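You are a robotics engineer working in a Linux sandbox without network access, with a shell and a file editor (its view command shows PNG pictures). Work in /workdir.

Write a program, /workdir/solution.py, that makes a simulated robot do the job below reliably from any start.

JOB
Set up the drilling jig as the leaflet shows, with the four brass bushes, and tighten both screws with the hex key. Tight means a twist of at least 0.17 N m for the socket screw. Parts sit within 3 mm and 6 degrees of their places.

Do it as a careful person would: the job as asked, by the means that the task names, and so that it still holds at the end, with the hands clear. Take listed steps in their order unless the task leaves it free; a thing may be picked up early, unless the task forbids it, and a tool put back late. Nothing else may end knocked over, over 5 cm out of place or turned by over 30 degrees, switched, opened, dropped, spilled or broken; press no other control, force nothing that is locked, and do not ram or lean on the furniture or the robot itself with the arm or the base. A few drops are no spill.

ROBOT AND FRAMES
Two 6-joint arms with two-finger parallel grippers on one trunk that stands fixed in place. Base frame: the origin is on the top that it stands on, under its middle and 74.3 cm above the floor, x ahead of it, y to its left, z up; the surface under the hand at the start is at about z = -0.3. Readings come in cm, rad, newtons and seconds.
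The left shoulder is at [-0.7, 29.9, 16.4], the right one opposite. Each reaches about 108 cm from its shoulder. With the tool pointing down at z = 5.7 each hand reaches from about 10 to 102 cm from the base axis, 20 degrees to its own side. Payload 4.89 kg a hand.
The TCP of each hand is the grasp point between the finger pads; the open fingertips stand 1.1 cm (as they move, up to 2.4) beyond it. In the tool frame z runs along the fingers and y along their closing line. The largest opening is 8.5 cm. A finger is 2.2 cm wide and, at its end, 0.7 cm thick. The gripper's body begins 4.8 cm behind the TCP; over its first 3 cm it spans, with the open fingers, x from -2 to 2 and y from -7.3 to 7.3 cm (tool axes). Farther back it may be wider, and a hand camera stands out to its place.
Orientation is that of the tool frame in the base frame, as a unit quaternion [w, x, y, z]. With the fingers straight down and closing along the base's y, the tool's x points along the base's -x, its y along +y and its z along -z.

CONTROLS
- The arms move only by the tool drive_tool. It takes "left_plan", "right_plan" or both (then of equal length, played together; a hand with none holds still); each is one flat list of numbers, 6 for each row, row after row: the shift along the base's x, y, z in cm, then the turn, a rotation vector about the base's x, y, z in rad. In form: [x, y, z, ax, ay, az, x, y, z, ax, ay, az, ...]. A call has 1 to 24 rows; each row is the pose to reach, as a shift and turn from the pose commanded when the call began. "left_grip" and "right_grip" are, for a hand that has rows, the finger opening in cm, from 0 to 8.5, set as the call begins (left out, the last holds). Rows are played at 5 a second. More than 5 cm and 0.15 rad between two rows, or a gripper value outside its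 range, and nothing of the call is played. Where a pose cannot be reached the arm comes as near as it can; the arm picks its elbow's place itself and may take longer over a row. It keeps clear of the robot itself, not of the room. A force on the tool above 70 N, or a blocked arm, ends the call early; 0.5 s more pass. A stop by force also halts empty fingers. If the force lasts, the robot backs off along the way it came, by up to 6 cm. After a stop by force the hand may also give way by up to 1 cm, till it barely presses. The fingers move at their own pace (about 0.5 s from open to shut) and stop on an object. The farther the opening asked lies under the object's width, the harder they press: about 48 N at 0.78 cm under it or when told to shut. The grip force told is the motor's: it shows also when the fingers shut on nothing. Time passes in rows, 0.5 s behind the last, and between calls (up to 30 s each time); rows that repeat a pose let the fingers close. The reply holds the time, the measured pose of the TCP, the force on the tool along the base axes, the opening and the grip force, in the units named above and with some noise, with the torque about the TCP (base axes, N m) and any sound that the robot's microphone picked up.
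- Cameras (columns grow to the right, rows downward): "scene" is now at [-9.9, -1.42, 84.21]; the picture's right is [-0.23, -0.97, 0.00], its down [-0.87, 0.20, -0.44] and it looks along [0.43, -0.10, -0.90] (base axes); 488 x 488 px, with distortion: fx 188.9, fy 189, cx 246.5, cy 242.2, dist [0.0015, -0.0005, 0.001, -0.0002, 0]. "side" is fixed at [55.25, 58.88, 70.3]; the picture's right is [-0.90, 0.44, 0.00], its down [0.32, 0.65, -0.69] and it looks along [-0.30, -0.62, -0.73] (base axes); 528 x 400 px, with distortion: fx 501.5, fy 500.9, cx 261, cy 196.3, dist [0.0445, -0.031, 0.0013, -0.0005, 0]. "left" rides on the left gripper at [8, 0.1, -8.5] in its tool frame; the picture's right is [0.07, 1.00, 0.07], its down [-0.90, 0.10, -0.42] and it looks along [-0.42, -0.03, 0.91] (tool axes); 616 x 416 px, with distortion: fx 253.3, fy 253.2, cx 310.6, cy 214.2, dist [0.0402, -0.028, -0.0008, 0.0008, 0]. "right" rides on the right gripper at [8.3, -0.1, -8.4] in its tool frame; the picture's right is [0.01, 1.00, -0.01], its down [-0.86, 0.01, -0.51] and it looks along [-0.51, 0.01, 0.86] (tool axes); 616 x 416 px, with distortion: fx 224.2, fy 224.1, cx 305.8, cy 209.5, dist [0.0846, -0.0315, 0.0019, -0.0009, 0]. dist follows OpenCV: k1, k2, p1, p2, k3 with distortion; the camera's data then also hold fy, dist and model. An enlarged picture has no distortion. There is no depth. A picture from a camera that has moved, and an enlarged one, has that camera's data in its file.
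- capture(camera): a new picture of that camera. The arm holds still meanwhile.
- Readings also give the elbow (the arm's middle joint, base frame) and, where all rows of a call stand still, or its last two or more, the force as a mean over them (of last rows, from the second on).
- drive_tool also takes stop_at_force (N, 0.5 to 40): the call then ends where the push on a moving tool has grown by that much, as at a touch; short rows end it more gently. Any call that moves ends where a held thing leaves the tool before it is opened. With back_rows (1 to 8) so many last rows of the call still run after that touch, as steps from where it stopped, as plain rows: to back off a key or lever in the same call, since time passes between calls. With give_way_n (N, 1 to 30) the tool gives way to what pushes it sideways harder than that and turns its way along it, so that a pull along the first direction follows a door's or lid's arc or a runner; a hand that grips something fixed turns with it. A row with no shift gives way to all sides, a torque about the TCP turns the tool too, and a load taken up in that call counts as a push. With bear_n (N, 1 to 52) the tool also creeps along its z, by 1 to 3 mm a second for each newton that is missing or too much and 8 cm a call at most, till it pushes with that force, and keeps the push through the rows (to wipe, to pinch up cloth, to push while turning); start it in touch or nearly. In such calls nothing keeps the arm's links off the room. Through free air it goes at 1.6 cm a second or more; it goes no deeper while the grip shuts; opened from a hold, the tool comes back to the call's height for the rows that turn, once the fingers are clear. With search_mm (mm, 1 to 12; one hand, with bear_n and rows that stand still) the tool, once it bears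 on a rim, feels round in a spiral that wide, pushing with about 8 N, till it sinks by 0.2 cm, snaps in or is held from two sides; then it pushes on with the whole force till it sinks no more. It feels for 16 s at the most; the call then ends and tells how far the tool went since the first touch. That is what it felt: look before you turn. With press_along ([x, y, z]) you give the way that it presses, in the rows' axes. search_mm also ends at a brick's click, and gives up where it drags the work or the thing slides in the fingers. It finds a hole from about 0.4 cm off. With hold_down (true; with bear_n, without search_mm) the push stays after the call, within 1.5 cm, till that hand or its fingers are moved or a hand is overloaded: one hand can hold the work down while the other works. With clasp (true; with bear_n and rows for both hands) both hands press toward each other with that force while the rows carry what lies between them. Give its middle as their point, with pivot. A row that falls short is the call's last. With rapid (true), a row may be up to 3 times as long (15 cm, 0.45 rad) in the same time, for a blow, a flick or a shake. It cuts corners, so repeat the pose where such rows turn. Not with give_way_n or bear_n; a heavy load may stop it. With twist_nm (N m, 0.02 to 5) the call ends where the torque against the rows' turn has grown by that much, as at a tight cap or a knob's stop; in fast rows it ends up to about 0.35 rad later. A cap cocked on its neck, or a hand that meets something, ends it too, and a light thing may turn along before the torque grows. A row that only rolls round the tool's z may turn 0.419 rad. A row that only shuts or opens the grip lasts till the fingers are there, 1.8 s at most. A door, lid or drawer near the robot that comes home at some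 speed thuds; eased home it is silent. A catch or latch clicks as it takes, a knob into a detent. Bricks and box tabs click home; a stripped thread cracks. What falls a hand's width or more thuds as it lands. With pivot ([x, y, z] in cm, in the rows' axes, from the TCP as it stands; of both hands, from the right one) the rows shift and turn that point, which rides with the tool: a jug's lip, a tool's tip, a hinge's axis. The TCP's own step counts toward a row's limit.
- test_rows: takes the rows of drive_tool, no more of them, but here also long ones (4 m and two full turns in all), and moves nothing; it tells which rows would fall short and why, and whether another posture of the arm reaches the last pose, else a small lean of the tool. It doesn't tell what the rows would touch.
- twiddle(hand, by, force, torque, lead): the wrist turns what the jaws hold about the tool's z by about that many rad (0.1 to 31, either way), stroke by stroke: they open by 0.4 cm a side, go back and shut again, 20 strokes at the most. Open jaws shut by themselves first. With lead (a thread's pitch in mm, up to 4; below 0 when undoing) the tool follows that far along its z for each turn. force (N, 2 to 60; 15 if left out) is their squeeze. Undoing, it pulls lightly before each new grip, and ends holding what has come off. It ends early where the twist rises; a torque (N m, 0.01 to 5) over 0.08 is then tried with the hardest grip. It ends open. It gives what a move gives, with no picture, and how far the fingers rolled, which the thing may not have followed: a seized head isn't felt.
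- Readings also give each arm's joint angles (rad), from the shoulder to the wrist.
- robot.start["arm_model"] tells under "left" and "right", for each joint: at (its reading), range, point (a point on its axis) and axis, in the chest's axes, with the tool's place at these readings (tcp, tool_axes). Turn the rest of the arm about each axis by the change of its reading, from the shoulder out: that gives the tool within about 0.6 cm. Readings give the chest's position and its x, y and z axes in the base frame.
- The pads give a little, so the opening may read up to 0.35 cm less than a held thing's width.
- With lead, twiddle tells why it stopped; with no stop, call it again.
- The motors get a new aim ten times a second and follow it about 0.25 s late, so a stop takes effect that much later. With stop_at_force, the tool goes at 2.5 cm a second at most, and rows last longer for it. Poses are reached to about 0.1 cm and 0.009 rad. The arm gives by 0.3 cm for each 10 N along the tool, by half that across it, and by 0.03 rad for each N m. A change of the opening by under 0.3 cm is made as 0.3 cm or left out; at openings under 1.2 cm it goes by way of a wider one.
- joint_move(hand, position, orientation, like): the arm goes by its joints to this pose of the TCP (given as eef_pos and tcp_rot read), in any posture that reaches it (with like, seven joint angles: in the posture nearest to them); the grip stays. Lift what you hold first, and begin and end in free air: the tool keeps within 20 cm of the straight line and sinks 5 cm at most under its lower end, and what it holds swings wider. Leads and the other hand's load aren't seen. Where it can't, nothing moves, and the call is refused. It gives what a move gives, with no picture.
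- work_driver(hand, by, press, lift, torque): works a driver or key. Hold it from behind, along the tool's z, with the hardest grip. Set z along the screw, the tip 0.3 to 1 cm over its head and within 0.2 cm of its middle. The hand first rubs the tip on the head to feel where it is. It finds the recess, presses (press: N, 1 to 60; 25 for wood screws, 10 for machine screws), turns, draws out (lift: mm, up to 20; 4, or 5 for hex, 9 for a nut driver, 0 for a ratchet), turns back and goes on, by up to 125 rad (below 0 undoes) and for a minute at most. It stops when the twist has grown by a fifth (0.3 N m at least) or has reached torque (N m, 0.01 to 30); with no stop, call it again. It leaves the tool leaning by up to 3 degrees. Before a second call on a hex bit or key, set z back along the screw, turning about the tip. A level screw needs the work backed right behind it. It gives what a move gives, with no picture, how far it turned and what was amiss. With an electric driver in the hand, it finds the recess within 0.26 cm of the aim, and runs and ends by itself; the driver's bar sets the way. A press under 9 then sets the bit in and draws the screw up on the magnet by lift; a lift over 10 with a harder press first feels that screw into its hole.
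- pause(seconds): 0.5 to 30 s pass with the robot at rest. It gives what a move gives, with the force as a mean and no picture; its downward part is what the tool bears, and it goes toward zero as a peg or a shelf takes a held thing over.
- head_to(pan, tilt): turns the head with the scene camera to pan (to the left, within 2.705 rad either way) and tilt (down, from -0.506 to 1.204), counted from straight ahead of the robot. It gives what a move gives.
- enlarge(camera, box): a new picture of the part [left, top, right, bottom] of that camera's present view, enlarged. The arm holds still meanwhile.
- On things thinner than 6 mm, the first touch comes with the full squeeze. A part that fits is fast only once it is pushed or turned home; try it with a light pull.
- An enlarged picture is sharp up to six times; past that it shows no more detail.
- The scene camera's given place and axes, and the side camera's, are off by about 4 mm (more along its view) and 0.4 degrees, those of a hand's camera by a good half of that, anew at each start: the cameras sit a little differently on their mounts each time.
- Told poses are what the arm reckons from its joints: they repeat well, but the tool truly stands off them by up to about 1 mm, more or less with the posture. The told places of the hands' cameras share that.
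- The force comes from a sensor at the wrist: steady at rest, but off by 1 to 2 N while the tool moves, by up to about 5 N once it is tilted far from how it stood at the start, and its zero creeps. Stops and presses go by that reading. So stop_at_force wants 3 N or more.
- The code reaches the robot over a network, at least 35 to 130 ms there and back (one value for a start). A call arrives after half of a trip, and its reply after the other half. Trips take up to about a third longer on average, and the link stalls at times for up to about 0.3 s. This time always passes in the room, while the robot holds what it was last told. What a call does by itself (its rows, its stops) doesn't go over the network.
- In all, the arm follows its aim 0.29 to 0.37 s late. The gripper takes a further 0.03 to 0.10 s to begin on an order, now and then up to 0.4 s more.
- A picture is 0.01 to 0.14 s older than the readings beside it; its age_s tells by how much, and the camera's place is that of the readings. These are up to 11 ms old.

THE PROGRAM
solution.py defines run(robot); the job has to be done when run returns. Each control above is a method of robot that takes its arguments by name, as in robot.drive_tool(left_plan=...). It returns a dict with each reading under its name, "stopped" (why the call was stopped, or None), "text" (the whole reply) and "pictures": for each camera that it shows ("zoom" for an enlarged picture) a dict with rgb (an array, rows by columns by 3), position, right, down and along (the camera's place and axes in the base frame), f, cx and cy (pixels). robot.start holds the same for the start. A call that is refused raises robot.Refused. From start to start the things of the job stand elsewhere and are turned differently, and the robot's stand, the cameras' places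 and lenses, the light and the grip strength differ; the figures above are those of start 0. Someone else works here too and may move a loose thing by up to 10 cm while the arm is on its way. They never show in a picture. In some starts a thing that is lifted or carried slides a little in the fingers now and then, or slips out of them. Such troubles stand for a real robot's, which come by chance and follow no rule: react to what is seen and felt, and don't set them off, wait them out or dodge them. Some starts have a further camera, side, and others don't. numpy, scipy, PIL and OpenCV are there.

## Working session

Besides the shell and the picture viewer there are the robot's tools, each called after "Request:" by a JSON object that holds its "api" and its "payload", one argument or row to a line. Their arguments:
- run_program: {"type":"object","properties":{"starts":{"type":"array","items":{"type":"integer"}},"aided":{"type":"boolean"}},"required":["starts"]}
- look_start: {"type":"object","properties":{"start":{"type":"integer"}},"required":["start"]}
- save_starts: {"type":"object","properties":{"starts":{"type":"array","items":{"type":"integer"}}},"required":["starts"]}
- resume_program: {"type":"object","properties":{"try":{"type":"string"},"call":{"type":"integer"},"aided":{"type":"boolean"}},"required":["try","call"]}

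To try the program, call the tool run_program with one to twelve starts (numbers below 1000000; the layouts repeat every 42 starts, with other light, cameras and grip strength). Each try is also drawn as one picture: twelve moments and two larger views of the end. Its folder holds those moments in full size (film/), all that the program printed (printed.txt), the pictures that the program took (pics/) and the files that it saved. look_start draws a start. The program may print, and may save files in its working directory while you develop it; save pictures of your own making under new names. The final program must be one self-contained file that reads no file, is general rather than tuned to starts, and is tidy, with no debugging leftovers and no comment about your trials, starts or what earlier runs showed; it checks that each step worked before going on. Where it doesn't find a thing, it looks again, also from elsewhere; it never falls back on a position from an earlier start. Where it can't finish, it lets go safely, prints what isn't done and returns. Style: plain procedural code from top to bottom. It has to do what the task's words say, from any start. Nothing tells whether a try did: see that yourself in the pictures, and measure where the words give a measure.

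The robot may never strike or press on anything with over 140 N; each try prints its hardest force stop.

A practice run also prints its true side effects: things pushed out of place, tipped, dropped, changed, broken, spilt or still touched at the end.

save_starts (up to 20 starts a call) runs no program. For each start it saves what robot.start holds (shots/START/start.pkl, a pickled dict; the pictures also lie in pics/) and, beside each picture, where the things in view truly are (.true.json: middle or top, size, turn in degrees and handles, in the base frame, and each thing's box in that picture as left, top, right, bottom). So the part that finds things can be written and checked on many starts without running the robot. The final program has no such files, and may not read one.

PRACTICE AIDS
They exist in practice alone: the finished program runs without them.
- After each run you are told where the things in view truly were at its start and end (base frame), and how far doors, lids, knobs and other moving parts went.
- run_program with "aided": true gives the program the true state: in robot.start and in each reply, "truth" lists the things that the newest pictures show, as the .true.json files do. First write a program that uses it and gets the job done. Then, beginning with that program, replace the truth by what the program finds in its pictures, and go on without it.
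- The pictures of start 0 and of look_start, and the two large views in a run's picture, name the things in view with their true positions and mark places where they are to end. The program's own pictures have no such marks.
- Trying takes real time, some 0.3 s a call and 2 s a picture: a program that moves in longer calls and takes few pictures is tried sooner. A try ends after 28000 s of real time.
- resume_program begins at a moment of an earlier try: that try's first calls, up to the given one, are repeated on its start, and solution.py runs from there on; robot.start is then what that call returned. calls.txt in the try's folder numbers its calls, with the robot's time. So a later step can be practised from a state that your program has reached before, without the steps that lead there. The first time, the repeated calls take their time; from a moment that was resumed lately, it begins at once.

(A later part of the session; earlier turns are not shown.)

```bash
cd /workdir && cat src/e_finding.py src/f_moving.py
```

```text
# ---------------------------------------------------------------- finding things in pictures

# How a thing can lie on a flat top, the usual way first: the height of its middle, and its turn.
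RESTS = {"jig": [(JIG_TOP, 0 * X)], "holder": [(2.0, 0 * X)], "leaflet": [(0.0, 0 * X)], "plate": [(0.6, 0 * X)],
         "fence": [(0.7, 0 * X), (1.6, np.pi / 2 * X)], "stop": [(0.8, 0 * X), (1.1, np.pi / 2 * Y)],
         "screw": [(0.51, 1.47 * Y)], "key": [(0.65, 1.5 * X)],
         "bush": [(0.8, np.pi / 2 * Y), (1.15, 0 * X), (1.15, np.pi * Y)]}


def merit(thing):
    return thing.match * min(thing.seen + 0.5, 1)


def right_colour(thing, view):
    """Checks the colour inside the outline; a screw has to be greyer than the table on both sides."""
    inside = thing_balls(thing)
    if thing.kind == "screw":
        side = unit(np.cross(thing.T[:3, 2], thing.T[:3, 3] - view.eye))
        tone = sample(view.tone, project(view.lens, view.T, inside[:, None, :3] + np.outer([-0.9, -0.2, -0.1, 0, 0.1, 0.2, 0.9], side)))
        grey = tone[..., 2] - tone[..., 0]
        return np.median(grey[:, 1:-1].mean(1, keepdims=True) - grey[:, [0, -1]], 0).min() > 0.03
    inside = inside[inside[:, 3] == inside[0, 3], :3]
    points = np.vstack([inside + 0.3 * side for side in (X, -X, Y, -Y, UP)])
    red, green, blue = np.median(sample(view.tone, project(view.lens, view.T, points)), 0)
    return {"plate": blue - red > 0.15, "stop": red - green > 0.3, "fence": abs(red - blue) < 0.35,
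            "key": green - blue > 0.35, "bush": red - blue > 0.2 and green - blue > 0.1}.get(thing.kind, True)


def credible(thing, view):
    return merit(thing) > {"screw": 0.35, "key": 0.4, "bush": 0.5, "holder": 0.5}.get(thing.kind, 0.6) and right_colour(thing, view)


def matches(model, view, centre, half, screens, count=4, size_play=0.0, yaws=None):
    """The poses at which a resting model fits a picture, the best first."""
    shape = SHAPES[model.kind]
    if yaws is None:
        yaws = np.arange(0, 2 * np.pi, min(2 * shape.step / max(solid.half.max() for solid in shape.solids), 0.2))
    found = [fit(new_thing(model.kind, T, model.scale), [view], [0.5, 0.5, 0.05, 0, 0, 0.08], screens, reach=1.5 * shape.step, size_play=size_play)
             for T in likely_places(model, view, centre, half, screens, count, yaws)]
    return sorted(found, key=merit, reverse=True)


def resting(kind, scale, level, way=0):
    height, turn = RESTS[kind][way]
    return new_thing(kind, pose((level + height * scale) * UP, turn), scale)


def apart(things, spacing):
    """Keeps, of things that lie closer together than the spacing, only the first."""
    kept = []
    for thing in things:
        if all(norm(thing.T[:3, 3] - other.T[:3, 3]) > spacing for other in kept):
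            kept.append(thing)
    return kept


def seated(kind, seat):
    thing = new_thing(kind, seat_pose(seat), seat.support.scale)
    thing.seat = seat
    return thing


def key_seat(holder):
    return Seat(holder, (*KEY_SEAT, 4.0), 3.6)


def find(world, kind, view, centre, half, spare=()):
    """Things of this kind that lie on the table within the given part of a picture, the likeliest first."""
    screens = solids_around(world, *spare)
    count = 8 if kind in ("holder", "screw") else 4
    found = matches(resting(kind, world.scale, world.floor), view, centre, half, screens, count * (2 if max(half) > 30 else 1))
    found = [thing for thing in found if credible(thing, view)]
    if kind == "holder":
        found.sort(key=lambda holder: not right_colour(seated("key", key_seat(holder)), view))
    return apart(found, 2.5)


def table_edge(world, views, heading):
    """A wall along the clearest straight change of colour, looking from the jig in the given direction."""
    best = 0, None
    for turn in np.arange(-0.2, 0.21, 0.02):
        frame = world.jig.T @ pose(-JIG_TOP * UP, (heading + turn) * UP)
        grid = apply(frame, grid_over((55, 0), (32, 45), 0.5)[:, ::4])
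        jumps, counts = 0, 20
        for view in views:
            tone = sample(view.tone, project(view.lens, view.T, grid))
            seen = in_sight(view, grid.reshape(-1, 3), solids_around(world), 2).reshape(grid.shape[:2]) & (grid[..., 0] > -5)
            seen = seen[3:] & seen[:-3]
            jumps = jumps + (np.clip(tone[3:] - tone[:-3], -0.15, 0.15) * seen[..., None]).sum(1)
            counts = counts + seen.sum(1)
        score = norm(jumps - 0.7 * jumps.mean(1, keepdims=True), axis=1) / counts
        spans = apply(inv(frame), grid[:-3, 0])[:, 0] + 0.75
        score[spans < apply(inv(frame), [item.T[:3, 3] for item in world.things + FEET])[:, 0].max() + 4] = 0
        if score.max() >= best[0]:
            best = score.max(), frame @ pose((spans[score.argmax()] + 50) * X)
    return Solid(best[1], np.array([50, 300, 300]), False, 0.0)


def clutter(world, view):
    """Boxes round whatever else stands on the table."""
    grid = grid_over((30, world.jig.T[1, 3]), (32, 110), 0.5)
    slope = np.hypot(*(norm(s, axis=2) for s in view.slopes))
    points = grid.reshape(-1, 3)
    open_table = in_sight(view, points, solids_around(world) + BASE_PLATES, 2) & (np.min([distance(s, points) for s in world.room], 0) > 3)
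    marks = (sample(slope, project(view.lens, view.T, grid)) > 0.11) & open_table.reshape(grid.shape[:2])
    marks = cv2.morphologyEx(marks.astype("u1"), cv2.MORPH_CLOSE, np.ones((9, 9)))
    boxes = []
    for contour in cv2.findContours(marks, cv2.RETR_EXTERNAL, cv2.CHAIN_APPROX_SIMPLE)[0]:
        (j, i), (width, length), angle = cv2.minAreaRect(contour)
        if cv2.contourArea(contour) > 200:
            boxes.append(box(grid[0, 0] + (i / 2, j / 2, 0), (length / 2 + 1, width / 2 + 1, 24), -np.radians(angle) * UP))
    return boxes


# ---------------------------------------------------------------- moving

GIVE = 0.03  # cm that the arm yields along the tool for each newton


class Trouble(Exception):
    """A step did not go as expected; looking again and repeating it may help."""


def read(world, reply):
    for arm in world.arms:
        w, *xyz = reply[arm.hand + "_tcp_rot"]
        arm.T = pose(reply[arm.hand + "_eef_pos"], Rotation.from_quat([*xyz, w]).as_rotvec())
        arm.q = np.delete(reply[arm.hand + "_joint angles"], 2)
        arm.opening = min(reply[arm.hand + "_opening"], 8.5)
        arm.force = np.array(reply[arm.hand + "_contact_force"])
        if arm.held:
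            arm.held.T = arm.T @ arm.grip
    return reply


def plan_for(arm, poses):
    return {arm.hand + "_plan": np.concatenate([step_between(arm.T, T) for T in poses]).tolist()}


def drive(world, arm, poses, **options):
    return read(world, world.robot.drive_tool(**plan_for(arm, poses), **options))


def straight(A, B, stride=2.0):
    step = step_between(A, B)
    count = min(int(max(norm(step[:3]) / stride, norm(step[3:]) / 0.1)) + 1, 23)
    return [stepped(A, step * k / count) for k in range(1, count + 1)]


def follow(world, arm, poses):
    for first in range(0, len(poses), 23):
        part = poses[first:first + 23]
        verdict = world.robot.test_rows(**plan_for(arm, part))["text"]
        if "fall short" in verdict:
            raise Trouble(verdict)
        reply = drive(world, arm, part + part[-1:])
        if reply["stopped"] or norm(step_between(arm.T, part[-1])) > 1:
            raise Trouble(reply["stopped"] or "the arm fell short")


def shift_to(world, arm, T):
    follow(world, arm, straight(arm.T, T))


def feel_to(world, arm, T, force=8, stride=0.5):
    """Goes straight to a pose but stops at a touch; tells whether it got there."""
    return not drive(world, arm, straight(arm.T, T, stride), stop_at_force=force)["stopped"]


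def set_fingers(world, arm, opening):
    drive(world, arm, [arm.T] * 3, **{arm.hand + "_grip": float(np.clip(opening, 0, 8.5))})


def joint_rows(hand, waypoints):
    rows = []
    for a, b in zip(waypoints, waypoints[1:]):
        T = arm_links(hand, np.linspace(a, b, 31))[0]
        steps = np.array([step_between(A, B) for A, B in zip(T, T[1:])])
        count = int(30 * max(norm(steps[:, :3], axis=1).max() / 4, norm(steps[:, 3:], axis=1).max() / 0.125)) + 1
        rows += list(arm_links(hand, np.linspace(a, b, count + 1)[1:])[0])
    return rows


def load_balls(thing, grip):
    return thing_balls(new_thing(thing.kind, grip, thing.scale))


def tool_balls(arm):
    return np.vstack([hand_balls(arm.opening)] + ([load_balls(arm.held, arm.grip)] if arm.held else []))


def travel(world, arm, q):
    waypoints = None if np.isnan(q).any() else route(world, arm, q, tool_balls(arm))
    if waypoints is None:
        raise Trouble("no clear way for the arm")
    follow(world, arm, joint_rows(arm.hand, waypoints))


def fold_up(world, arm):
    """Takes an arm up over its own foot, before anything is known about the room."""
    upright = np.array([arm.q[0], 0, 0.37, 0.37, np.pi / 2, arm.q[5]])
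    inward = np.r_[max(arm.q[0], 0.2), upright[1:5], 0]
    folded = np.r_[max(arm.q[0], 0.7), PARKED[1:]]
    lifted = raised(arm.T, 8)
    follow(world, arm, straight(arm.T, lifted, 4) + straight(lifted, arm_links(arm.hand, upright)[0][0], 4)
           + joint_rows(arm.hand, [upright, inward, folded, PARKED]))


def park(world, *arms):
    for arm in arms:
        if np.abs(arm.q - PARKED).max() > 0.1:
            travel(world, arm, PARKED)
```

```bash
cd /workdir && cat src/g_looking.py src/z_run.py dev.py lib.py exp/e7.py
```

```text
# ---------------------------------------------------------------- looking

def scene_view(world, picture):
    robot = MAST + FEET + [solid for arm in world.arms for solid in arm_solids(arm.hand, arm.q)]
    return new_view(picture, screens=robot)


def sharp_picture(world, wide):
    """The middle of the table as one picture, put together from enlarged parts of the scene camera's view."""
    lens, size = wide.lens, np.array(wide.rgb.shape[1::-1])
    corners = np.clip(project(lens, wide.T, world.middle + [(x, y, 0) for x in (-32, 30) for y in (-58, 58)]), 0, size)
    tile = size * max(int(np.ceil(size[0] / 6)), int(lens["f"] * size[0] / 1000)) // size[0]
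    count = np.minimum(np.ceil(np.ptp(corners, axis=0) / tile - 0.3), size // tile).astype(int)
    first = np.clip((corners.min(0) + corners.max(0) - count * tile) / 2, 0, size - count * tile).astype(int)
    tiles = [[world.robot.enlarge(camera="scene", box=np.r_[first + tile * (i, j), first + tile * (i + 1, j + 1)].tolist())["pictures"]["zoom"]
              for i in range(count[0])] for j in range(count[1])]
    return dict(tiles[0][0], rgb=np.vstack([np.hstack([part["rgb"] for part in row]) for row in tiles]))


def hand_view(world, arm, centre=None, radius=99):
    """A picture from a hand's camera, enlarged round the given place."""
    size = np.array(arm.lens["rgb"].shape[1::-1])
    camera = arm.T @ arm.camera
    share = 1 if centre is None else max(2 * radius * arm.lens["f"] / max(apply(inv(camera), centre)[2], 5) / size[1], 1 / 5)
    if share > 0.9:
        picture = world.robot.capture(camera=arm.hand)["pictures"][arm.hand]
    else:
        corner = np.clip(project(arm.lens, camera, centre) - share * size / 2, 0, (1 - share) * size)
        picture = world.robot.enlarge(camera=arm.hand, box=np.r_[corner, corner + share * size].astype(int).tolist())["pictures"]["zoom"]
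    return new_view(picture, arm.mount, finger_solids(arm) + MAST + FEET)


def viewpoints(world, arm, targets, span, lean=0.5):
    """Clear postures in which the hand's camera faces a target from about the given distance, and its poses there."""
    turns = Rotation.from_euler("zxy", world.random.uniform(-1, 1, (len(targets), 3)) * [np.pi, lean, lean] + [0, 0, np.pi])
    poses = np.tile(np.eye(4), (len(targets), 1, 1))
    poses[:, :3, :3] = turns.as_matrix()
    poses[:, :3, 3] = targets - turns.apply(apply(arm.camera, np.outer(span * world.random.uniform(1, 1.3, len(targets)), (0, -0.1, 1))))
    q = joints_for(arm.hand, poses)
    clear = clearance(world, arm, q, tool_balls(arm)) > 3
    return q[clear], poses[clear] @ arm.camera


def good_viewpoints(world, arm, thing, span):
    q, cameras = viewpoints(world, arm, np.tile(thing.T[:3, 3], (500, 1)), span)
    points = thing_balls(thing)[:, :3]
    points = points[::len(points) // 20 + 1] + 0.7 * UP
    screens = solids_around(world, thing) + MAST + FEET
    screens = [solid for solid in screens if distance(solid, thing.T[:3, 3]) < span]
    shown = np.array([1 - hidden(points, camera[:3, 3], screens).mean() for camera in cameras[:120]])
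    good = np.flatnonzero(shown > max(0.8 * shown.max(initial=0), 0.3))
    return q[good], cameras[good]


def calibrate(world, arm):
    """Finds how the hand's camera sits on its mount by looking at one large thing from several sides.

    The first time, this also gives the size of the parts and the height of the table.
    """
    for thing in sorted((t for t in world.things if t.kind in ("jig", "plate", "fence", "holder") and not t.seat), key=lambda t: t is not world.jig):
        q, cameras = good_viewpoints(world, arm, thing, 24)
        if len(q) >= 15:
            break
    else:
        raise Trouble(f"the {arm.hand} hand reaches nothing to check its camera on")
    first = not any(other.calibrated for other in world.arms)
    sideways = cameras[:, :3, :3].reshape(-1, 9)
    visited, views = [np.argmin(norm(sideways - sideways.mean(0), axis=1))], []
    screens = solids_around(world, thing)
    arm.mount = np.eye(4)
    for _ in range(6):
        travel(world, arm, q[visited[-1]])
        views.append(hand_view(world, arm, thing.T[:3, 3], 12))
        if len(views) == 1:
            found = matches(resting(thing.kind, world.scale, world.floor), views[0], thing.T[:3, 3], (11, 11), screens, size_play=0.03)[0]
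            found.scale = world.scale
        found = fit(found, views, [0.5, 0.5, 0.4 if first else 0.03, 0, 0, 0.03], screens, reach=0.5, size_play=0.02 * first, mount_play=1)
        arm.mount = arm.mount @ found.mount
        for view in views:
            view.T = view.T @ found.mount
            view.eye = view.T[:3, 3]
        change = norm(sideways[:, None] - sideways[visited], axis=2)
        visited.append(np.argmax(change.min(1) - 3 * np.maximum(change[:, -1] - 1.3, 0)))
    if found.match < 0.6:
        raise Trouble(f"the {arm.hand} camera's pictures don't agree")
    thing.T, arm.calibrated = found.T, True
    if first:
        floor = found.T[2, 3] - RESTS[thing.kind][0][0] * found.scale
        for other in world.things:
            if other.kind != "leaflet":
                other.T, other.scale = other.T if other is thing else raised(other.T, floor - world.floor), found.scale
        world.scale, world.floor = found.scale, floor


def make_ready(world, arm):
    park(world, *(other for other in world.arms if other is not arm))
    world.arms.sort(key=lambda other: other is not arm)
    if not arm.calibrated:
        calibrate(world, arm)


def look_at(world, thing, span=20):
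    """Brings a hand's camera to where it sees the thing well, and tells which arm that is."""
    for arm in world.arms:
        q, _ = good_viewpoints(world, arm, thing, span)
        if len(q) >= 3:
            make_ready(world, arm)
            travel(world, arm, q[np.argmin(norm((q - arm.q) * JOINT_LEVERS, axis=1))])
            return arm
    raise Trouble(f"no hand can look at the {thing.kind}")


def move_thing(world, thing, T):
    thing.T = T
    for other in world.things:
        if other.seat and other.seat.support is thing and thing.kind == "holder":
            other.T = seat_pose(other.seat)


def add_thing(world, thing):
    world.things.append(thing)
    if thing.kind == "holder" and not any(other.kind == "key" for other in world.things):
        world.things.append(seated("key", key_seat(thing)))


def forget(world, thing):
    world.last_seen[thing.kind] = thing.T[:3, 3]
    world.things = [other for other in world.things if other is not thing and not (other.seat and other.seat.support is thing)]


def refresh(world, view, things):
    """Checks in a picture that loose things are still where they were, and follows those that have been moved."""
    for thing in things:
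        found = fit(thing, [view], [0.3, 0.3, 0.03, 0, 0, 0.05], solids_around(world, thing), reach=0.25)
        if found.seen < 0.45 or norm(thing.T[:3, 3] - view.eye) > 38:
            continue
        if merit(found) < 0.8 or not credible(found, view):
            options = [found] + find(world, thing.kind, view, thing.T[:3, 3], (12, 12), [thing])[:1]
            found = max((option for option in options if credible(option, view)), key=merit, default=None)
        if found:
            move_thing(world, thing, found.T)
        else:
            forget(world, thing)


def loose_things(world, *kinds):
    held = [arm.held for arm in world.arms]
    return [t for t in world.things if t.kind not in ("jig", "leaflet") and not t.seat and t not in held and (not kinds or t.kind in kinds)]


def search_by_hand(world, kind):
    """Goes over the table with the hands' cameras, first where the scene camera can't see."""
    cells = grid_over(world.middle, (34, 66), 3).reshape(-1, 3) + (world.floor + 0.5) * UP
    screens = solids_around(world) + MAST + FEET + world.room
    cells = cells[np.min([distance(solid, cells) for solid in screens], 0) > 1]
    behind_leaflet = hidden(cells, world.overview.eye, [s for t in world.things if t.kind == "leaflet" for s in solids_of(t)])
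    unseen = ~in_sight(world.overview, cells, solids_around(world), 1.5) & ~behind_leaflet
    doubt = np.where(unseen, 1, 0.06) * np.exp(-(norm(cells - world.jig.T[:3, 3], axis=1) / 55) ** 4)
    if kind in world.last_seen:
        doubt += 5 * np.exp(-(norm((cells - world.last_seen.pop(kind))[:, :2], axis=1) / 12) ** 2)
    for _ in range(14):
        options = []
        for rank, arm in enumerate(world.arms):
            q, cameras = viewpoints(world, arm, world.random.choice(cells, 200, p=doubt / doubt.sum()), 30)
            for posture, camera in zip(q[:25], cameras):
                pixels = project(arm.lens, camera, cells)
                shown = np.all(np.abs(pixels - (arm.lens["cx"], arm.lens["cy"] - 0.1 * arm.lens["f"])) < np.array([0.55, 0.33]) * arm.lens["f"], 1)
                shown[shown] = ~hidden(cells[shown], camera[:3, 3], screens, 0.5) & (norm(cells[shown] - camera[:3, 3], axis=1) < 45)
                options.append((doubt[shown].sum() / (1 + rank), arm, posture, shown))
        _, arm, posture, shown = max(options, key=lambda option: option[0])
        make_ready(world, arm)
        travel(world, arm, posture)
        view = hand_view(world, arm, apply(arm.T @ arm.camera, (0, -3, 30)), 14 if kind in ("screw", "bush", "stop") else 99)
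        found = find(world, kind, view, cells[shown].mean(0), (26, 26))
        if found:
            return found[0]
        doubt[shown] *= 0.03
    raise Trouble(f"no {kind} is to be seen")


def survey(world):
    """Finds the leaflets, the jig, the loose things and the walls with the scene camera."""
    at_start = scene_view(world, world.robot.start["pictures"]["scene"])
    for arm in world.arms:
        fold_up(world, arm)
    wide = scene_view(world, world.robot.capture(camera="scene")["pictures"]["scene"])
    world.middle = np.array([28, wide.eye[1] - wide.T[1, 2] * wide.eye[2] / wide.T[2, 2], 0])
    boards = [board for scale in (0.98, 1.04, 1.1) for board in
              matches(resting("leaflet", scale, world.floor), wide, world.middle + (28, 25, 0), (25, 85), [], 4, 0.03, np.arange(-2.2, -0.9, 0.06))]
    world.things = apart([board for board in sorted(boards, key=merit, reverse=True) if merit(board) > 0.7], 30)
    world.overview = scene_view(world, sharp_picture(world, wide))
    world.jig = max((jig for scale in (0.945, 1, 1.055) for jig in
                     matches(resting("jig", scale, world.floor), world.overview, world.middle, (24, 48), solids_around(world), 4, 0.03)), key=merit)
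    if not credible(world.jig, world.overview):
        raise Trouble("the jig is not to be seen")
    world.scale = world.jig.scale
    world.things.append(world.jig)
    for kind, count in (("holder", 1), ("plate", 1), ("fence", 1), ("stop", 1), ("screw", 2)):
        for thing in (find(world, kind, world.overview, world.middle, (32, 64))
                      or (kind != "screw") * find(world, kind, at_start, world.middle, (32, 64)))[:count]:
            add_thing(world, thing)
    world.room = [table_edge(world, [wide, at_start], heading) for heading in (0, np.pi / 2)]
    world.room += clutter(world, wide)


def new_world(robot):
    arms = [SimpleNamespace(hand=hand, lens=robot.start["pictures"][hand], mount=np.eye(4), calibrated=False, held=None) for hand in HANDS]
    world = SimpleNamespace(robot=robot, arms=arms, things=[], room=[], floor=-0.4, scale=1.0, last_seen={}, random=np.random.default_rng(0))
    read(world, robot.start)
    for arm in arms:
        arm.camera = inv(arm.T) @ camera_pose(arm.lens)
    return world


# ======== development wrapper (not part of the final program)
import pickle, time, traceback
np.set_printoptions(suppress=True,precision=2,linewidth=220)
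G=globals(); NPIC=[0]; CALLS=[0]; W=[None]
def brief(a):
    if isinstance(a,SimpleNamespace):
        if hasattr(a,'kind'): return f"<{a.kind} {a.T[:3,3]} yaw {np.degrees(np.arctan2(a.T[1,0],a.T[0,0])):.1f} tilt {np.degrees(np.arccos(np.clip(a.T[2,2],-1,1))):.1f}"+(f" m{a.match:.2f} s{a.seen:.2f}" if hasattr(a,'match') else '')+">"
        return getattr(a,'hand','')
    if isinstance(a,Seat): return f"seat({a.support.kind},{np.array(a.place)})"
    if isinstance(a,(list,tuple)): return '['+' '.join(brief(x) for x in a[:4])+']'
    if isinstance(a,np.ndarray): return f"{a[:3,3]}z{a[:3,2]}" if a.shape==(4,4) else str(a) if a.size<8 else 'arr'
    if isinstance(a,float): return f'{a:.2f}'
    return '' if isinstance(a,dict) else str(a)[:40]
def log(*a): print(f'[{CALLS[0]}]',*a,file=open('log.txt','a'))
def traced(name):
    if name not in G: return
    f=G[name]
    def g(*a,**k):
        try: r=f(*a,**k)
        except Trouble as e: log(name,*[brief(x) for x in a],'TROUBLE',str(e)[:200]); raise
        log(name,*[brief(x) for x in a],'->',brief(r)); return r
    G[name]=g
class Spy:
    def __init__(s,r): s.r=r; s.start=r.start; s.Refused=r.Refused; s.truth=[]
    def __getattr__(s,n):
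        def f(**k):
            r=getattr(s.r,n)(**k); CALLS[0]+=1
            if r.get('pictures'): NPIC[0]+=1; s.truth=r.get('truth',[])
            extra={a:b for a,b in r.items() if a not in s.start and 'stopped in' not in a and 'allow a turn' not in a}
            if n in('work_driver','twiddle') or (n=='drive_tool' and (r['stopped'] or 'bear_n' in k)):
                h=k.get('hand') or ('left' if 'left_plan' in k else 'right')
                log('  *',n,{a:b for a,b in k.items() if 'plan' not in a},'t',r['t'],(r['stopped'] or '').split('; the commanded')[0].replace('the force on the tool changed by as much as was asked','touch'),extra,r[h+'_eef_pos'],'F',r[h+'_contact_force'],'M',r[h+'_torque'],r[h+'_opening'])
            return r
        return f
def overlay(view,things,name):
    im=view.rgb.copy()
    for t in things:
        p,_=outline(t,view.eye,.1)
        for u in project(view.lens,view.T,apply(t.T,p*t.scale)): cv2.circle(im,(int(round(u[0])),int(round(u[1]))),0,(0,255,0),-1)
    cv2.imwrite(f'v{CALLS[0]:03d}_{name}.png',im[...,::-1])
def save_world(world,name):
    d=dict(vars(world)); d['robot']=None; o=d.get('overview')
    if o: d['overview']=SimpleNamespace(**{k:v for k,v in vars(o).items() if k not in('tone','slopes')})
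    P=pickle.Pickler(open(name+'.pkl','wb')); P.dispatch_table={Solid:lambda s:(SimpleNamespace,(),s._asdict()),Seat:lambda s:(SimpleNamespace,(),s._asdict())}; P.dump(SimpleNamespace(**d))
def load_world(robot,path):
    w=pickle.load(open(path,'rb')); w.robot=robot; read(w,robot.start); return w
_hv=hand_view
def hand_view(world,arm,*a,**k):
    v=_hv(world,arm,*a,**k)
    pickle.dump(dict(lens=v.lens,mount=arm.mount,arm={k:getattr(arm,k) for k in('hand','T','opening')},things=[(t.kind,t.T,t.scale,t is arm.held) for t in world.things],floor=world.floor,truth=world.robot.truth),open(f'v{CALLS[0]:03d}.pkl','wb'))
    return v
for n in 'find look_at search_by_hand forget choose_grasp pick measure_grip line_up lower release confirm tighten install set_down attempt calibrate'.split(): traced(n)
import glob,pickle,time,json,sys,os
for _f in sorted(glob.glob('/workdir/src/*.py')): exec(compile(open(_f).read(),_f,'exec'))
np.set_printoptions(suppress=True,precision=2,linewidth=200)
def truth(s):
    out={}
    for f in sorted(glob.glob(f'/workdir/shots/{s}/pics/*.true.json')):
        for t in json.load(open(f))['things']: out[(t['name'],*t['centre'])]=t
    return list(out.values())
def mosaic(ims,n,path='/workdir/pics/a.png'):
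    h=max(i.shape[0] for i in ims); w=max(i.shape[1] for i in ims)
    M=np.zeros((h*((len(ims)+n-1)//n),w*n,3),'u1')
    for k,i in enumerate(ims): M[k//n*h:k//n*h+i.shape[0],k%n*w:k%n*w+i.shape[1]]=i
    cv2.imwrite(path,M[...,::-1])
def label(im,s):
    im=np.ascontiguousarray(im); cv2.putText(im,str(s),(3,14),0,.5,(255,255,0),1); return im
def draw(view,things,im=None,col=(0,255,0),k=1):
    im=cv2.resize(view.rgb,None,fx=k,fy=k,interpolation=cv2.INTER_CUBIC) if im is None else im
    for t in things:
        p,_=outline(t,view.eye,.08)
        for u in project(view.lens,view.T,apply(t.T,p*t.scale)): cv2.circle(im,tuple(int(round((a+.5)*k-.5)) for a in u),0,col,-1)
    return im
def stitched(d,f=1000):
    p=d['wide'][0]; T=camera_pose(p); yc=(p['position']-p['along']*p['position'][2]/p['along'][2])[1]
    L=dict(position=p['position'],right=p['right'],down=p['down'],along=p['along'],f=f,cx=0,cy=0)
    uv=project(L,T,[[x,yc+y,0] for x in (-6,60) for y in (-62,62)]); lo,hi=np.maximum(uv.min(0),-1100),np.minimum(uv.max(0),1100); L['cx'],L['cy']=-lo; W,H=(hi-lo).astype(int)
    u,v=np.meshgrid(np.arange(W),np.arange(H)); P=apply(T,np.dstack([(u-L['cx'])/f,(v-L['cy'])/f,1+0*u]))
    im=sample(p['rgb'],project(p,T,P))
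    for t in d['tiles']:
        px=project(t,camera_pose(t),P); m=in_frame(t,px); im[m]=sample(t['rgb'],px)[m]
    L['rgb']=im; return L,np.array([28,yc,0])
NAMES={'jig fence':'fence','side stop':'stop','bush plate':'plate','socket screw':'screw','bush holder':'holder','leaflet':'leaflet','hex key':'key','brass bush':'bush'}
def load(path):
    w=pickle.load(open(path,'rb')); return w
def log(*a): print(*a)
exec(open('/workdir/dev.py').read().split('def brief')[1].split('def log')[0].join(['def brief','']))
def run(robot):
    robot=Spy(robot); w=new_world(robot); survey(w); log('scale',w.scale,brief(w.jig))
    w.arms.sort(key=lambda arm: abs(norm(w.jig.T[:3,3]-SHOULDER*MIRROR[arm.hand])-50))
    make_ready(w,w.arms[0]); log('scale %.4f floor %.3f'%(w.scale,w.floor),brief(w.jig))
    holder=locate(w,'holder'); take_stock(w,holder)
    install(w,'fence',Seat(w.jig,(0,PIN_Y,JIG_TOP+.7),3.0))
    install(w,'stop',Seat(w.jig,(STOP_X,STOP_Y,JIG_TOP+.8),1.4))
    plate=install(w,'plate',Seat(w.jig,(0,PIN_Y-PLATE_PIN_Y,JIG_TOP+2.0),1.6))
    save_world(w,f'w{CALLS[0]}')
    for x in (-SCREW_X,SCREW_X): install(w,'screw',Seat(plate,(x,PLATE_PIN_Y,0.1),2.6))
    save_world(w,f'w{CALLS[0]}')
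```

```bash
cd /workdir && cat src/h_handling.py
```

```text
# ---------------------------------------------------------------- picking and placing

# point: what comes between the pads. reach: how far below it the fingers go. cost: how much worse than the best grip.
Grip = namedtuple("Grip", "point axis width reach cost")

ALL_ROUND = [apply(spin(a), Y) for a in np.arange(6) * np.pi / 6]
GRIPS = {
    "fence": [Grip(x * X, Y, 3.2, 0.42, abs(x) / 3) for x in (0, -2, 2, -4, 4, -6, 6)],
    "plate": [Grip(x * X, Y, 5.6, 0.38, abs(x) / 3) for x in (0, -2, 2, -4, 4, -6, 6)],
    "stop": [Grip(y * Y, X, 2.2, 0.5, abs(y) / 3) for y in (0, -1.4, 1.4)] + [Grip(0 * X, Y, 5.6, 0.5, 0.6)],
    "screw": [Grip(1.7 * UP, axis, 1.3, 0.5, 0) for axis in ALL_ROUND],
    "bush": [Grip(0.7 * UP, axis, 1.6, 0.45, 0) for axis in ALL_ROUND],
    "key": [Grip(4.6 * UP, Y, 2.0, 2.2, 0)],
}


def grasps(thing, grip, tilts):
    """Tool poses that take a thing by this grip, leaning by each of the tilts about the closing line."""
    poses = []
    for y in np.outer((1, -1), thing.T[:3, :3] @ grip.axis):
        for tilt in tilts if abs(y[2]) < 0.4 else ():
            z = apply(pose(turn=tilt * y), unit(y[2] * y - UP))
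            x = np.cross(y, z)
            reach = grip.reach * thing.scale
            from_edge = min(1.1, 0.5 * reach / (abs(np.sin(tilt)) + 1e-6))
            from_tip = (reach - from_edge * abs(np.sin(tilt))) / np.cos(tilt)
            T = pose(apply(thing.T, grip.point * thing.scale) + np.sign(x[2]) * (1.1 - from_edge) * x
                     - (fingertip(grip.width * thing.scale) - from_tip) * z)
            T[:3, :3] = np.c_[x, y, z]
            poses.append(T)
    return np.reshape(poses, (-1, 4, 4))


def backed(T, share=1.0):
    """The poses from which the tool comes in to, and leaves, the given ones."""
    T = np.array(T)
    T[..., :3, 3] += share * (2 * UP - 5.5 * T[..., :3, 2])
    return T


def seatings(kind, seat):
    """All the poses in which a thing sits properly in a seat."""
    count = 24 if kind in ("screw", "bush") or (kind, seat.support.kind) == ("key", "screw") else 1
    flips = [pose(turn=np.pi * axis) for axis in (X, Y, UP)] if kind in ("fence", "stop") else []
    return seat_pose(seat) @ np.array([spin(2 * np.pi * k / count) for k in range(count)] + flips)


def pose_costs(world, arm, thing, poses, opening, rise):
    """How awkward it is to work with the fingers at each of these poses; infinite where it can't be done."""
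    balls = hand_balls(opening)
    q = joints_for(arm.hand, poses)
    gap = np.where(poses[:, 2, 2] < -0.34, clearance(world, arm, q, balls, [thing], True), -9)
    for way, close in ((backed(poses, 0.2), True), (backed(poses), False), (raised(poses, rise + 4), False)):
        open_ = gap > 0
        gap[open_] = np.minimum(gap[open_], clearance(world, arm, joints_for(arm.hand, way[open_]), balls, [thing], close))
    near_limit = np.maximum(0.3 - np.minimum(q - JOINT_LOW, JOINT_HIGH - q), 0).sum(1)
    return np.where(gap > 0, 4 * np.exp(-np.abs(gap) / 0.7) + 3 * near_limit + 1.2 * np.arccos(np.clip(-poses[:, 2, 2], -1, 1)) ** 2, np.inf)


def best_seating(world, arm, thing, held, width, seat):
    """The cheapest way to bring a thing, held in the given way, into a seat: its cost and the tool's pose."""
    poses = seatings(thing.kind, seat) @ inv(held)
    costs = pose_costs(world, arm, thing, poses, width + 0.6, seat.depth)
    above = clearance(world, arm, joints_for(arm.hand, raised(poses, seat.depth + 4)), load_balls(thing, held), [thing])
    costs[above < 0.3] = np.inf
    return costs.min(), poses[costs.argmin()]


def choose_grasp(world, thing, seats, tilts=np.arange(-8, 9) * 0.15):
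    """The arm and grasp with which a thing can best be taken and brought to the seats; None if there is none."""
    options = []
    for rank, arm in enumerate(world.arms):
        for grip, room in itertools.product(GRIPS[thing.kind], (1.4, 0.6)):
            poses = grasps(thing, grip, tilts)
            width = grip.width * thing.scale
            costs = pose_costs(world, arm, thing, poses, width + room, thing.seat.depth if thing.seat else 0)
            costs += grip.cost + 0.8 * rank + 0.3 / room + 0.5 * np.abs(poses[:, 2, 0]) + 0.05 * world.random.random(len(poses))
            options += [SimpleNamespace(cost=cost, arm=arm, held=inv(T) @ thing.T, width=width, opening=width + room)
                        for cost, T in zip(costs, poses) if np.isfinite(cost)]
    best, best_cost = None, np.inf
    for option in sorted(options, key=lambda option: option.cost):
        if option.cost + 0.8 * len(seats) > best_cost:
            break
        cost = option.cost + 1.5 * sum(best_seating(world, option.arm, thing, option.held, option.width, seat)[0] for seat in seats)
        if cost < best_cost:
            best, best_cost = option, cost
    return best


def extent(thing):
    return norm(thing_balls(thing)[:, :3] - thing.T[:3, 3], axis=1).max() + 1.5


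def inspect(world, arm, thing):
    """Looks at a thing and its neighbours from where the hand is, and corrects their poses."""
    refresh(world, hand_view(world, arm), [other for other in loose_things(world) if norm(other.T[:3, 3] - thing.T[:3, 3]) < 20])
    if thing in world.things:
        view = hand_view(world, arm, thing.T[:3, 3], extent(thing) + 1)
        turned = [pose(thing.T[:3, 3], a * UP) @ pose(-thing.T[:3, 3]) @ thing.T for a in (0, np.pi)[:1 + (thing.kind == "screw")]]
        play = [0.3, 0.3, 0.03, 0, 0, 0 if thing.kind == "bush" and thing.seat else 0.1]
        found = max((fit(new_thing(thing.kind, T, thing.scale), [view], play, solids_around(world, thing), reach=reach)
                     for T in turned for reach in (0.2, 0.5)), key=merit)
        if credible(found, view):
            thing.T = found.T
            return
        forget(world, thing)
    raise Trouble(f"the {thing.kind} is not where it was seen")


def still_held(arm):
    return arm.held and abs(arm.opening - arm.width + 0.1) < 0.45


def measure_grip(world, arm, view=None):
    """Sees how the thing lies in the fingers."""
    thing = arm.held
    if not still_held(arm):
        raise Trouble(f"the {thing.kind} is not in the fingers")
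    view = view or hand_view(world, arm, thing.T[:3, 3], extent(thing))
    frame = arm.T @ pose((fingertip(arm.opening) - 0.5) * UP)
    best = None
    for slide, turn in itertools.product((0, 0.35, 0.7, -0.35), (0, 0.12, -0.12, 0.25, -0.25)):
        guess = new_thing(thing.kind, raised(frame @ pose(turn=turn * Y) @ inv(frame) @ thing.T, -slide), thing.scale)
        found = fit(guess, [view], [0.1, 0.05, 0.1, 0.01, 0.05, 0.01], solids_around(world, thing), frame, reach=0.25)
        if not best or found.match > best.match + 0.04:
            best = found
        if best.match > (0.5 if thing.kind in ("screw", "key") else 0.75):
            break
    if best.match < 0.3:
        raise Trouble(f"the {thing.kind} lies badly in the fingers")
    thing.T, arm.grip = best.T, inv(arm.T) @ best.T
    return best


def pick(world, thing, seats, **limits):
    """Takes a thing so that it can be brought to the seats, and tells which arm holds it."""
    for _ in range(4):
        plan = choose_grasp(world, thing, seats, **limits)
        if not plan:
            raise Trouble(f"there is no way to grasp the {thing.kind}")
        arm = plan.arm
        make_ready(world, arm)
        set_fingers(world, arm, plan.opening)
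        travel(world, arm, joints_for(arm.hand, backed(thing.T @ inv(plan.held)))[0])
        inspect(world, arm, thing)
        tool = thing.T @ inv(plan.held)
        off = step_between(arm.T, backed(tool))
        if norm(off[:3]) < 2 and norm(off[3:]) < 0.3 and pose_costs(world, arm, thing, tool[None], plan.opening, 0)[0] < plan.cost + 0.5:
            break
    else:
        raise Trouble(f"the {thing.kind} does not lie still")
    shift_to(world, arm, backed(tool, 0.45))
    if not feel_to(world, arm, tool, 6, 0.3) and norm(arm.T[:3, 3] - tool[:3, 3]) > 0.35:
        raise Trouble(f"the fingers met something beside the {thing.kind}")
    set_fingers(world, arm, 0)
    rise = thing.seat.depth if thing.seat else 0
    arm.held, arm.grip, arm.width, thing.seat = thing, inv(arm.T) @ thing.T, plan.width, None
    if not still_held(arm):
        raise Trouble(f"the fingers missed the {thing.kind}")
    if not feel_to(world, arm, raised(arm.T, rise + 4), 35):
        raise Trouble(f"the {thing.kind} did not come up")
    measure_grip(world, arm)
    return arm


def aligned(thing, seat):
    """The pose in the seat that is nearest to how a thing is turned now."""
    poses = seatings(thing.kind, seat)
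    T = poses[np.argmax((poses[:, :3, :3] * thing.T[:3, :3]).sum((1, 2)))]
    return T @ spin(step_between(T, thing.T)[5]) if len(poses) > 4 else T


def line_up(world, arm, seat):
    """Brings the held thing just above a seat, seeing both in one picture."""
    thing, support = arm.held, seat.support
    cost, tool = best_seating(world, arm, thing, arm.grip, arm.width, seat)
    if np.isinf(cost):
        raise Trouble(f"the {thing.kind} can't be brought to its place as it is held")
    if norm(step_between(arm.T, tool)[[0, 1, 3, 4, 5]]) > 1:
        travel(world, arm, joints_for(arm.hand, raised(tool, seat.depth + 4))[0])
    for gap in (1.5, 0.4, 0.4, 0.4):
        shift_to(world, arm, raised(aligned(thing, seat), seat.depth + gap) @ inv(arm.grip))
        view = hand_view(world, arm, seat_pose(seat)[:3, 3] + (seat.depth - 5 * (thing.kind == "key")) * UP, 3 if thing.kind == "key" else extent(thing) + 1)
        measure_grip(world, arm, view)
        found = fit(support, [view], [0.1, 0.1, 0.03, 0, 0, 0.004], solids_around(world, support), reach=0.25)
        if found.match < 0.4:
            raise Trouble(f"the {support.kind} is not where it was seen")
        move_thing(world, support, found.T)
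        off = step_between(thing.T, aligned(thing, seat))
        log("   off", off * [1, 1, 1, 57, 57, 57], brief(found))
        if gap < 1 and norm(off[:2]) < 0.08 and norm(off[3:]) < 0.025:
            break
    shift_to(world, arm, raised(aligned(thing, seat), seat.depth + 0.3) @ inv(arm.grip))


def lower(world, arm, seat):
    """Slides the held thing down into its seat, feeling for the way in if it catches; tells whether it is down."""
    thing, bottom = arm.held, seat_pose(seat)[2, 3]
    feel_to(world, arm, raised(aligned(thing, seat), -0.4) @ inv(arm.grip), 6, 0.2)
    log("   gap", thing.T[2, 3] - bottom)
    if thing.T[2, 3] - bottom > 0.25:
        drive(world, arm, [arm.T] * 5, bear_n=12, search_mm=3, press_along=[0, 0, -1])
        log("   gap", thing.T[2, 3] - bottom)
        feel_to(world, arm, raised(arm.T, bottom - 0.4 - thing.T[2, 3]), 10, 0.2)
        log("   gap", thing.T[2, 3] - bottom)
    return thing.T[2, 3] - bottom < 0.25


def release(world, arm):
    thing, arm.held = arm.held, None
    set_fingers(world, arm, arm.width + 0.6)
    shift_to(world, arm, backed(arm.T))
    return thing


def put(world, arm, seat):
    for _ in range(3):
        line_up(world, arm, seat)
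        if lower(world, arm, seat):
            return release(world, arm)
        feel_to(world, arm, raised(arm.T, seat_pose(seat)[2, 3] + seat.depth + 1.5 - arm.held.T[2, 3]), 35)
    raise Trouble(f"the {arm.held.kind} does not go in")


def confirm(world, arm, thing, seat):
    view = hand_view(world, arm, thing.T[:3, 3], extent(thing) + 2)
    found = fit(new_thing(thing.kind, aligned(thing, seat), thing.scale), [view], [0.1, 0.1, 0.1, 0, 0, 0.01], solids_around(world, thing), reach=0.2)
    log("   confirm", brief(found), step_between(aligned(thing, seat), found.T))
    thing.T, thing.seat = aligned(thing, seat), seat


def take_stock(world, holder):
    """Sees which seats of the holder have brass bushes in them, and which have others."""
    arm = look_at(world, holder, 24)
    view = hand_view(world, arm, holder.T[:3, 3], 11)
    refresh(world, view, [holder])
    for x, y in HOLDER_SEATS:
        bush = seated("bush", Seat(holder, (x, y, 2.05), 1.1))
        found = fit(bush, [view], [0.1, 0.1, 0.03, 0, 0, 0], solids_around(world), reach=0.2)
        log("   stock", brief(found), right_colour(found, view))
        if found.match > 0.5:
            bush.kind = "bush" if right_colour(found, view) else "other bush"
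            world.things.append(bush)


def locate(world, kind):
    known = [t for t in world.things if t.kind == kind and (not t.seat or t.seat.support.kind == "holder")]
    if not known:
        known = [search_by_hand(world, kind)]
        add_thing(world, known[0])
    return known[0]


def install(world, kind, seat):
    for _ in range(3):
        try:
            arm = pick(world, locate(world, kind), [seat])
            break
        except Trouble:
            if world.arms[0].held:
                raise
    thing = put(world, arm, seat)
    confirm(world, arm, thing, seat)
    return thing
```

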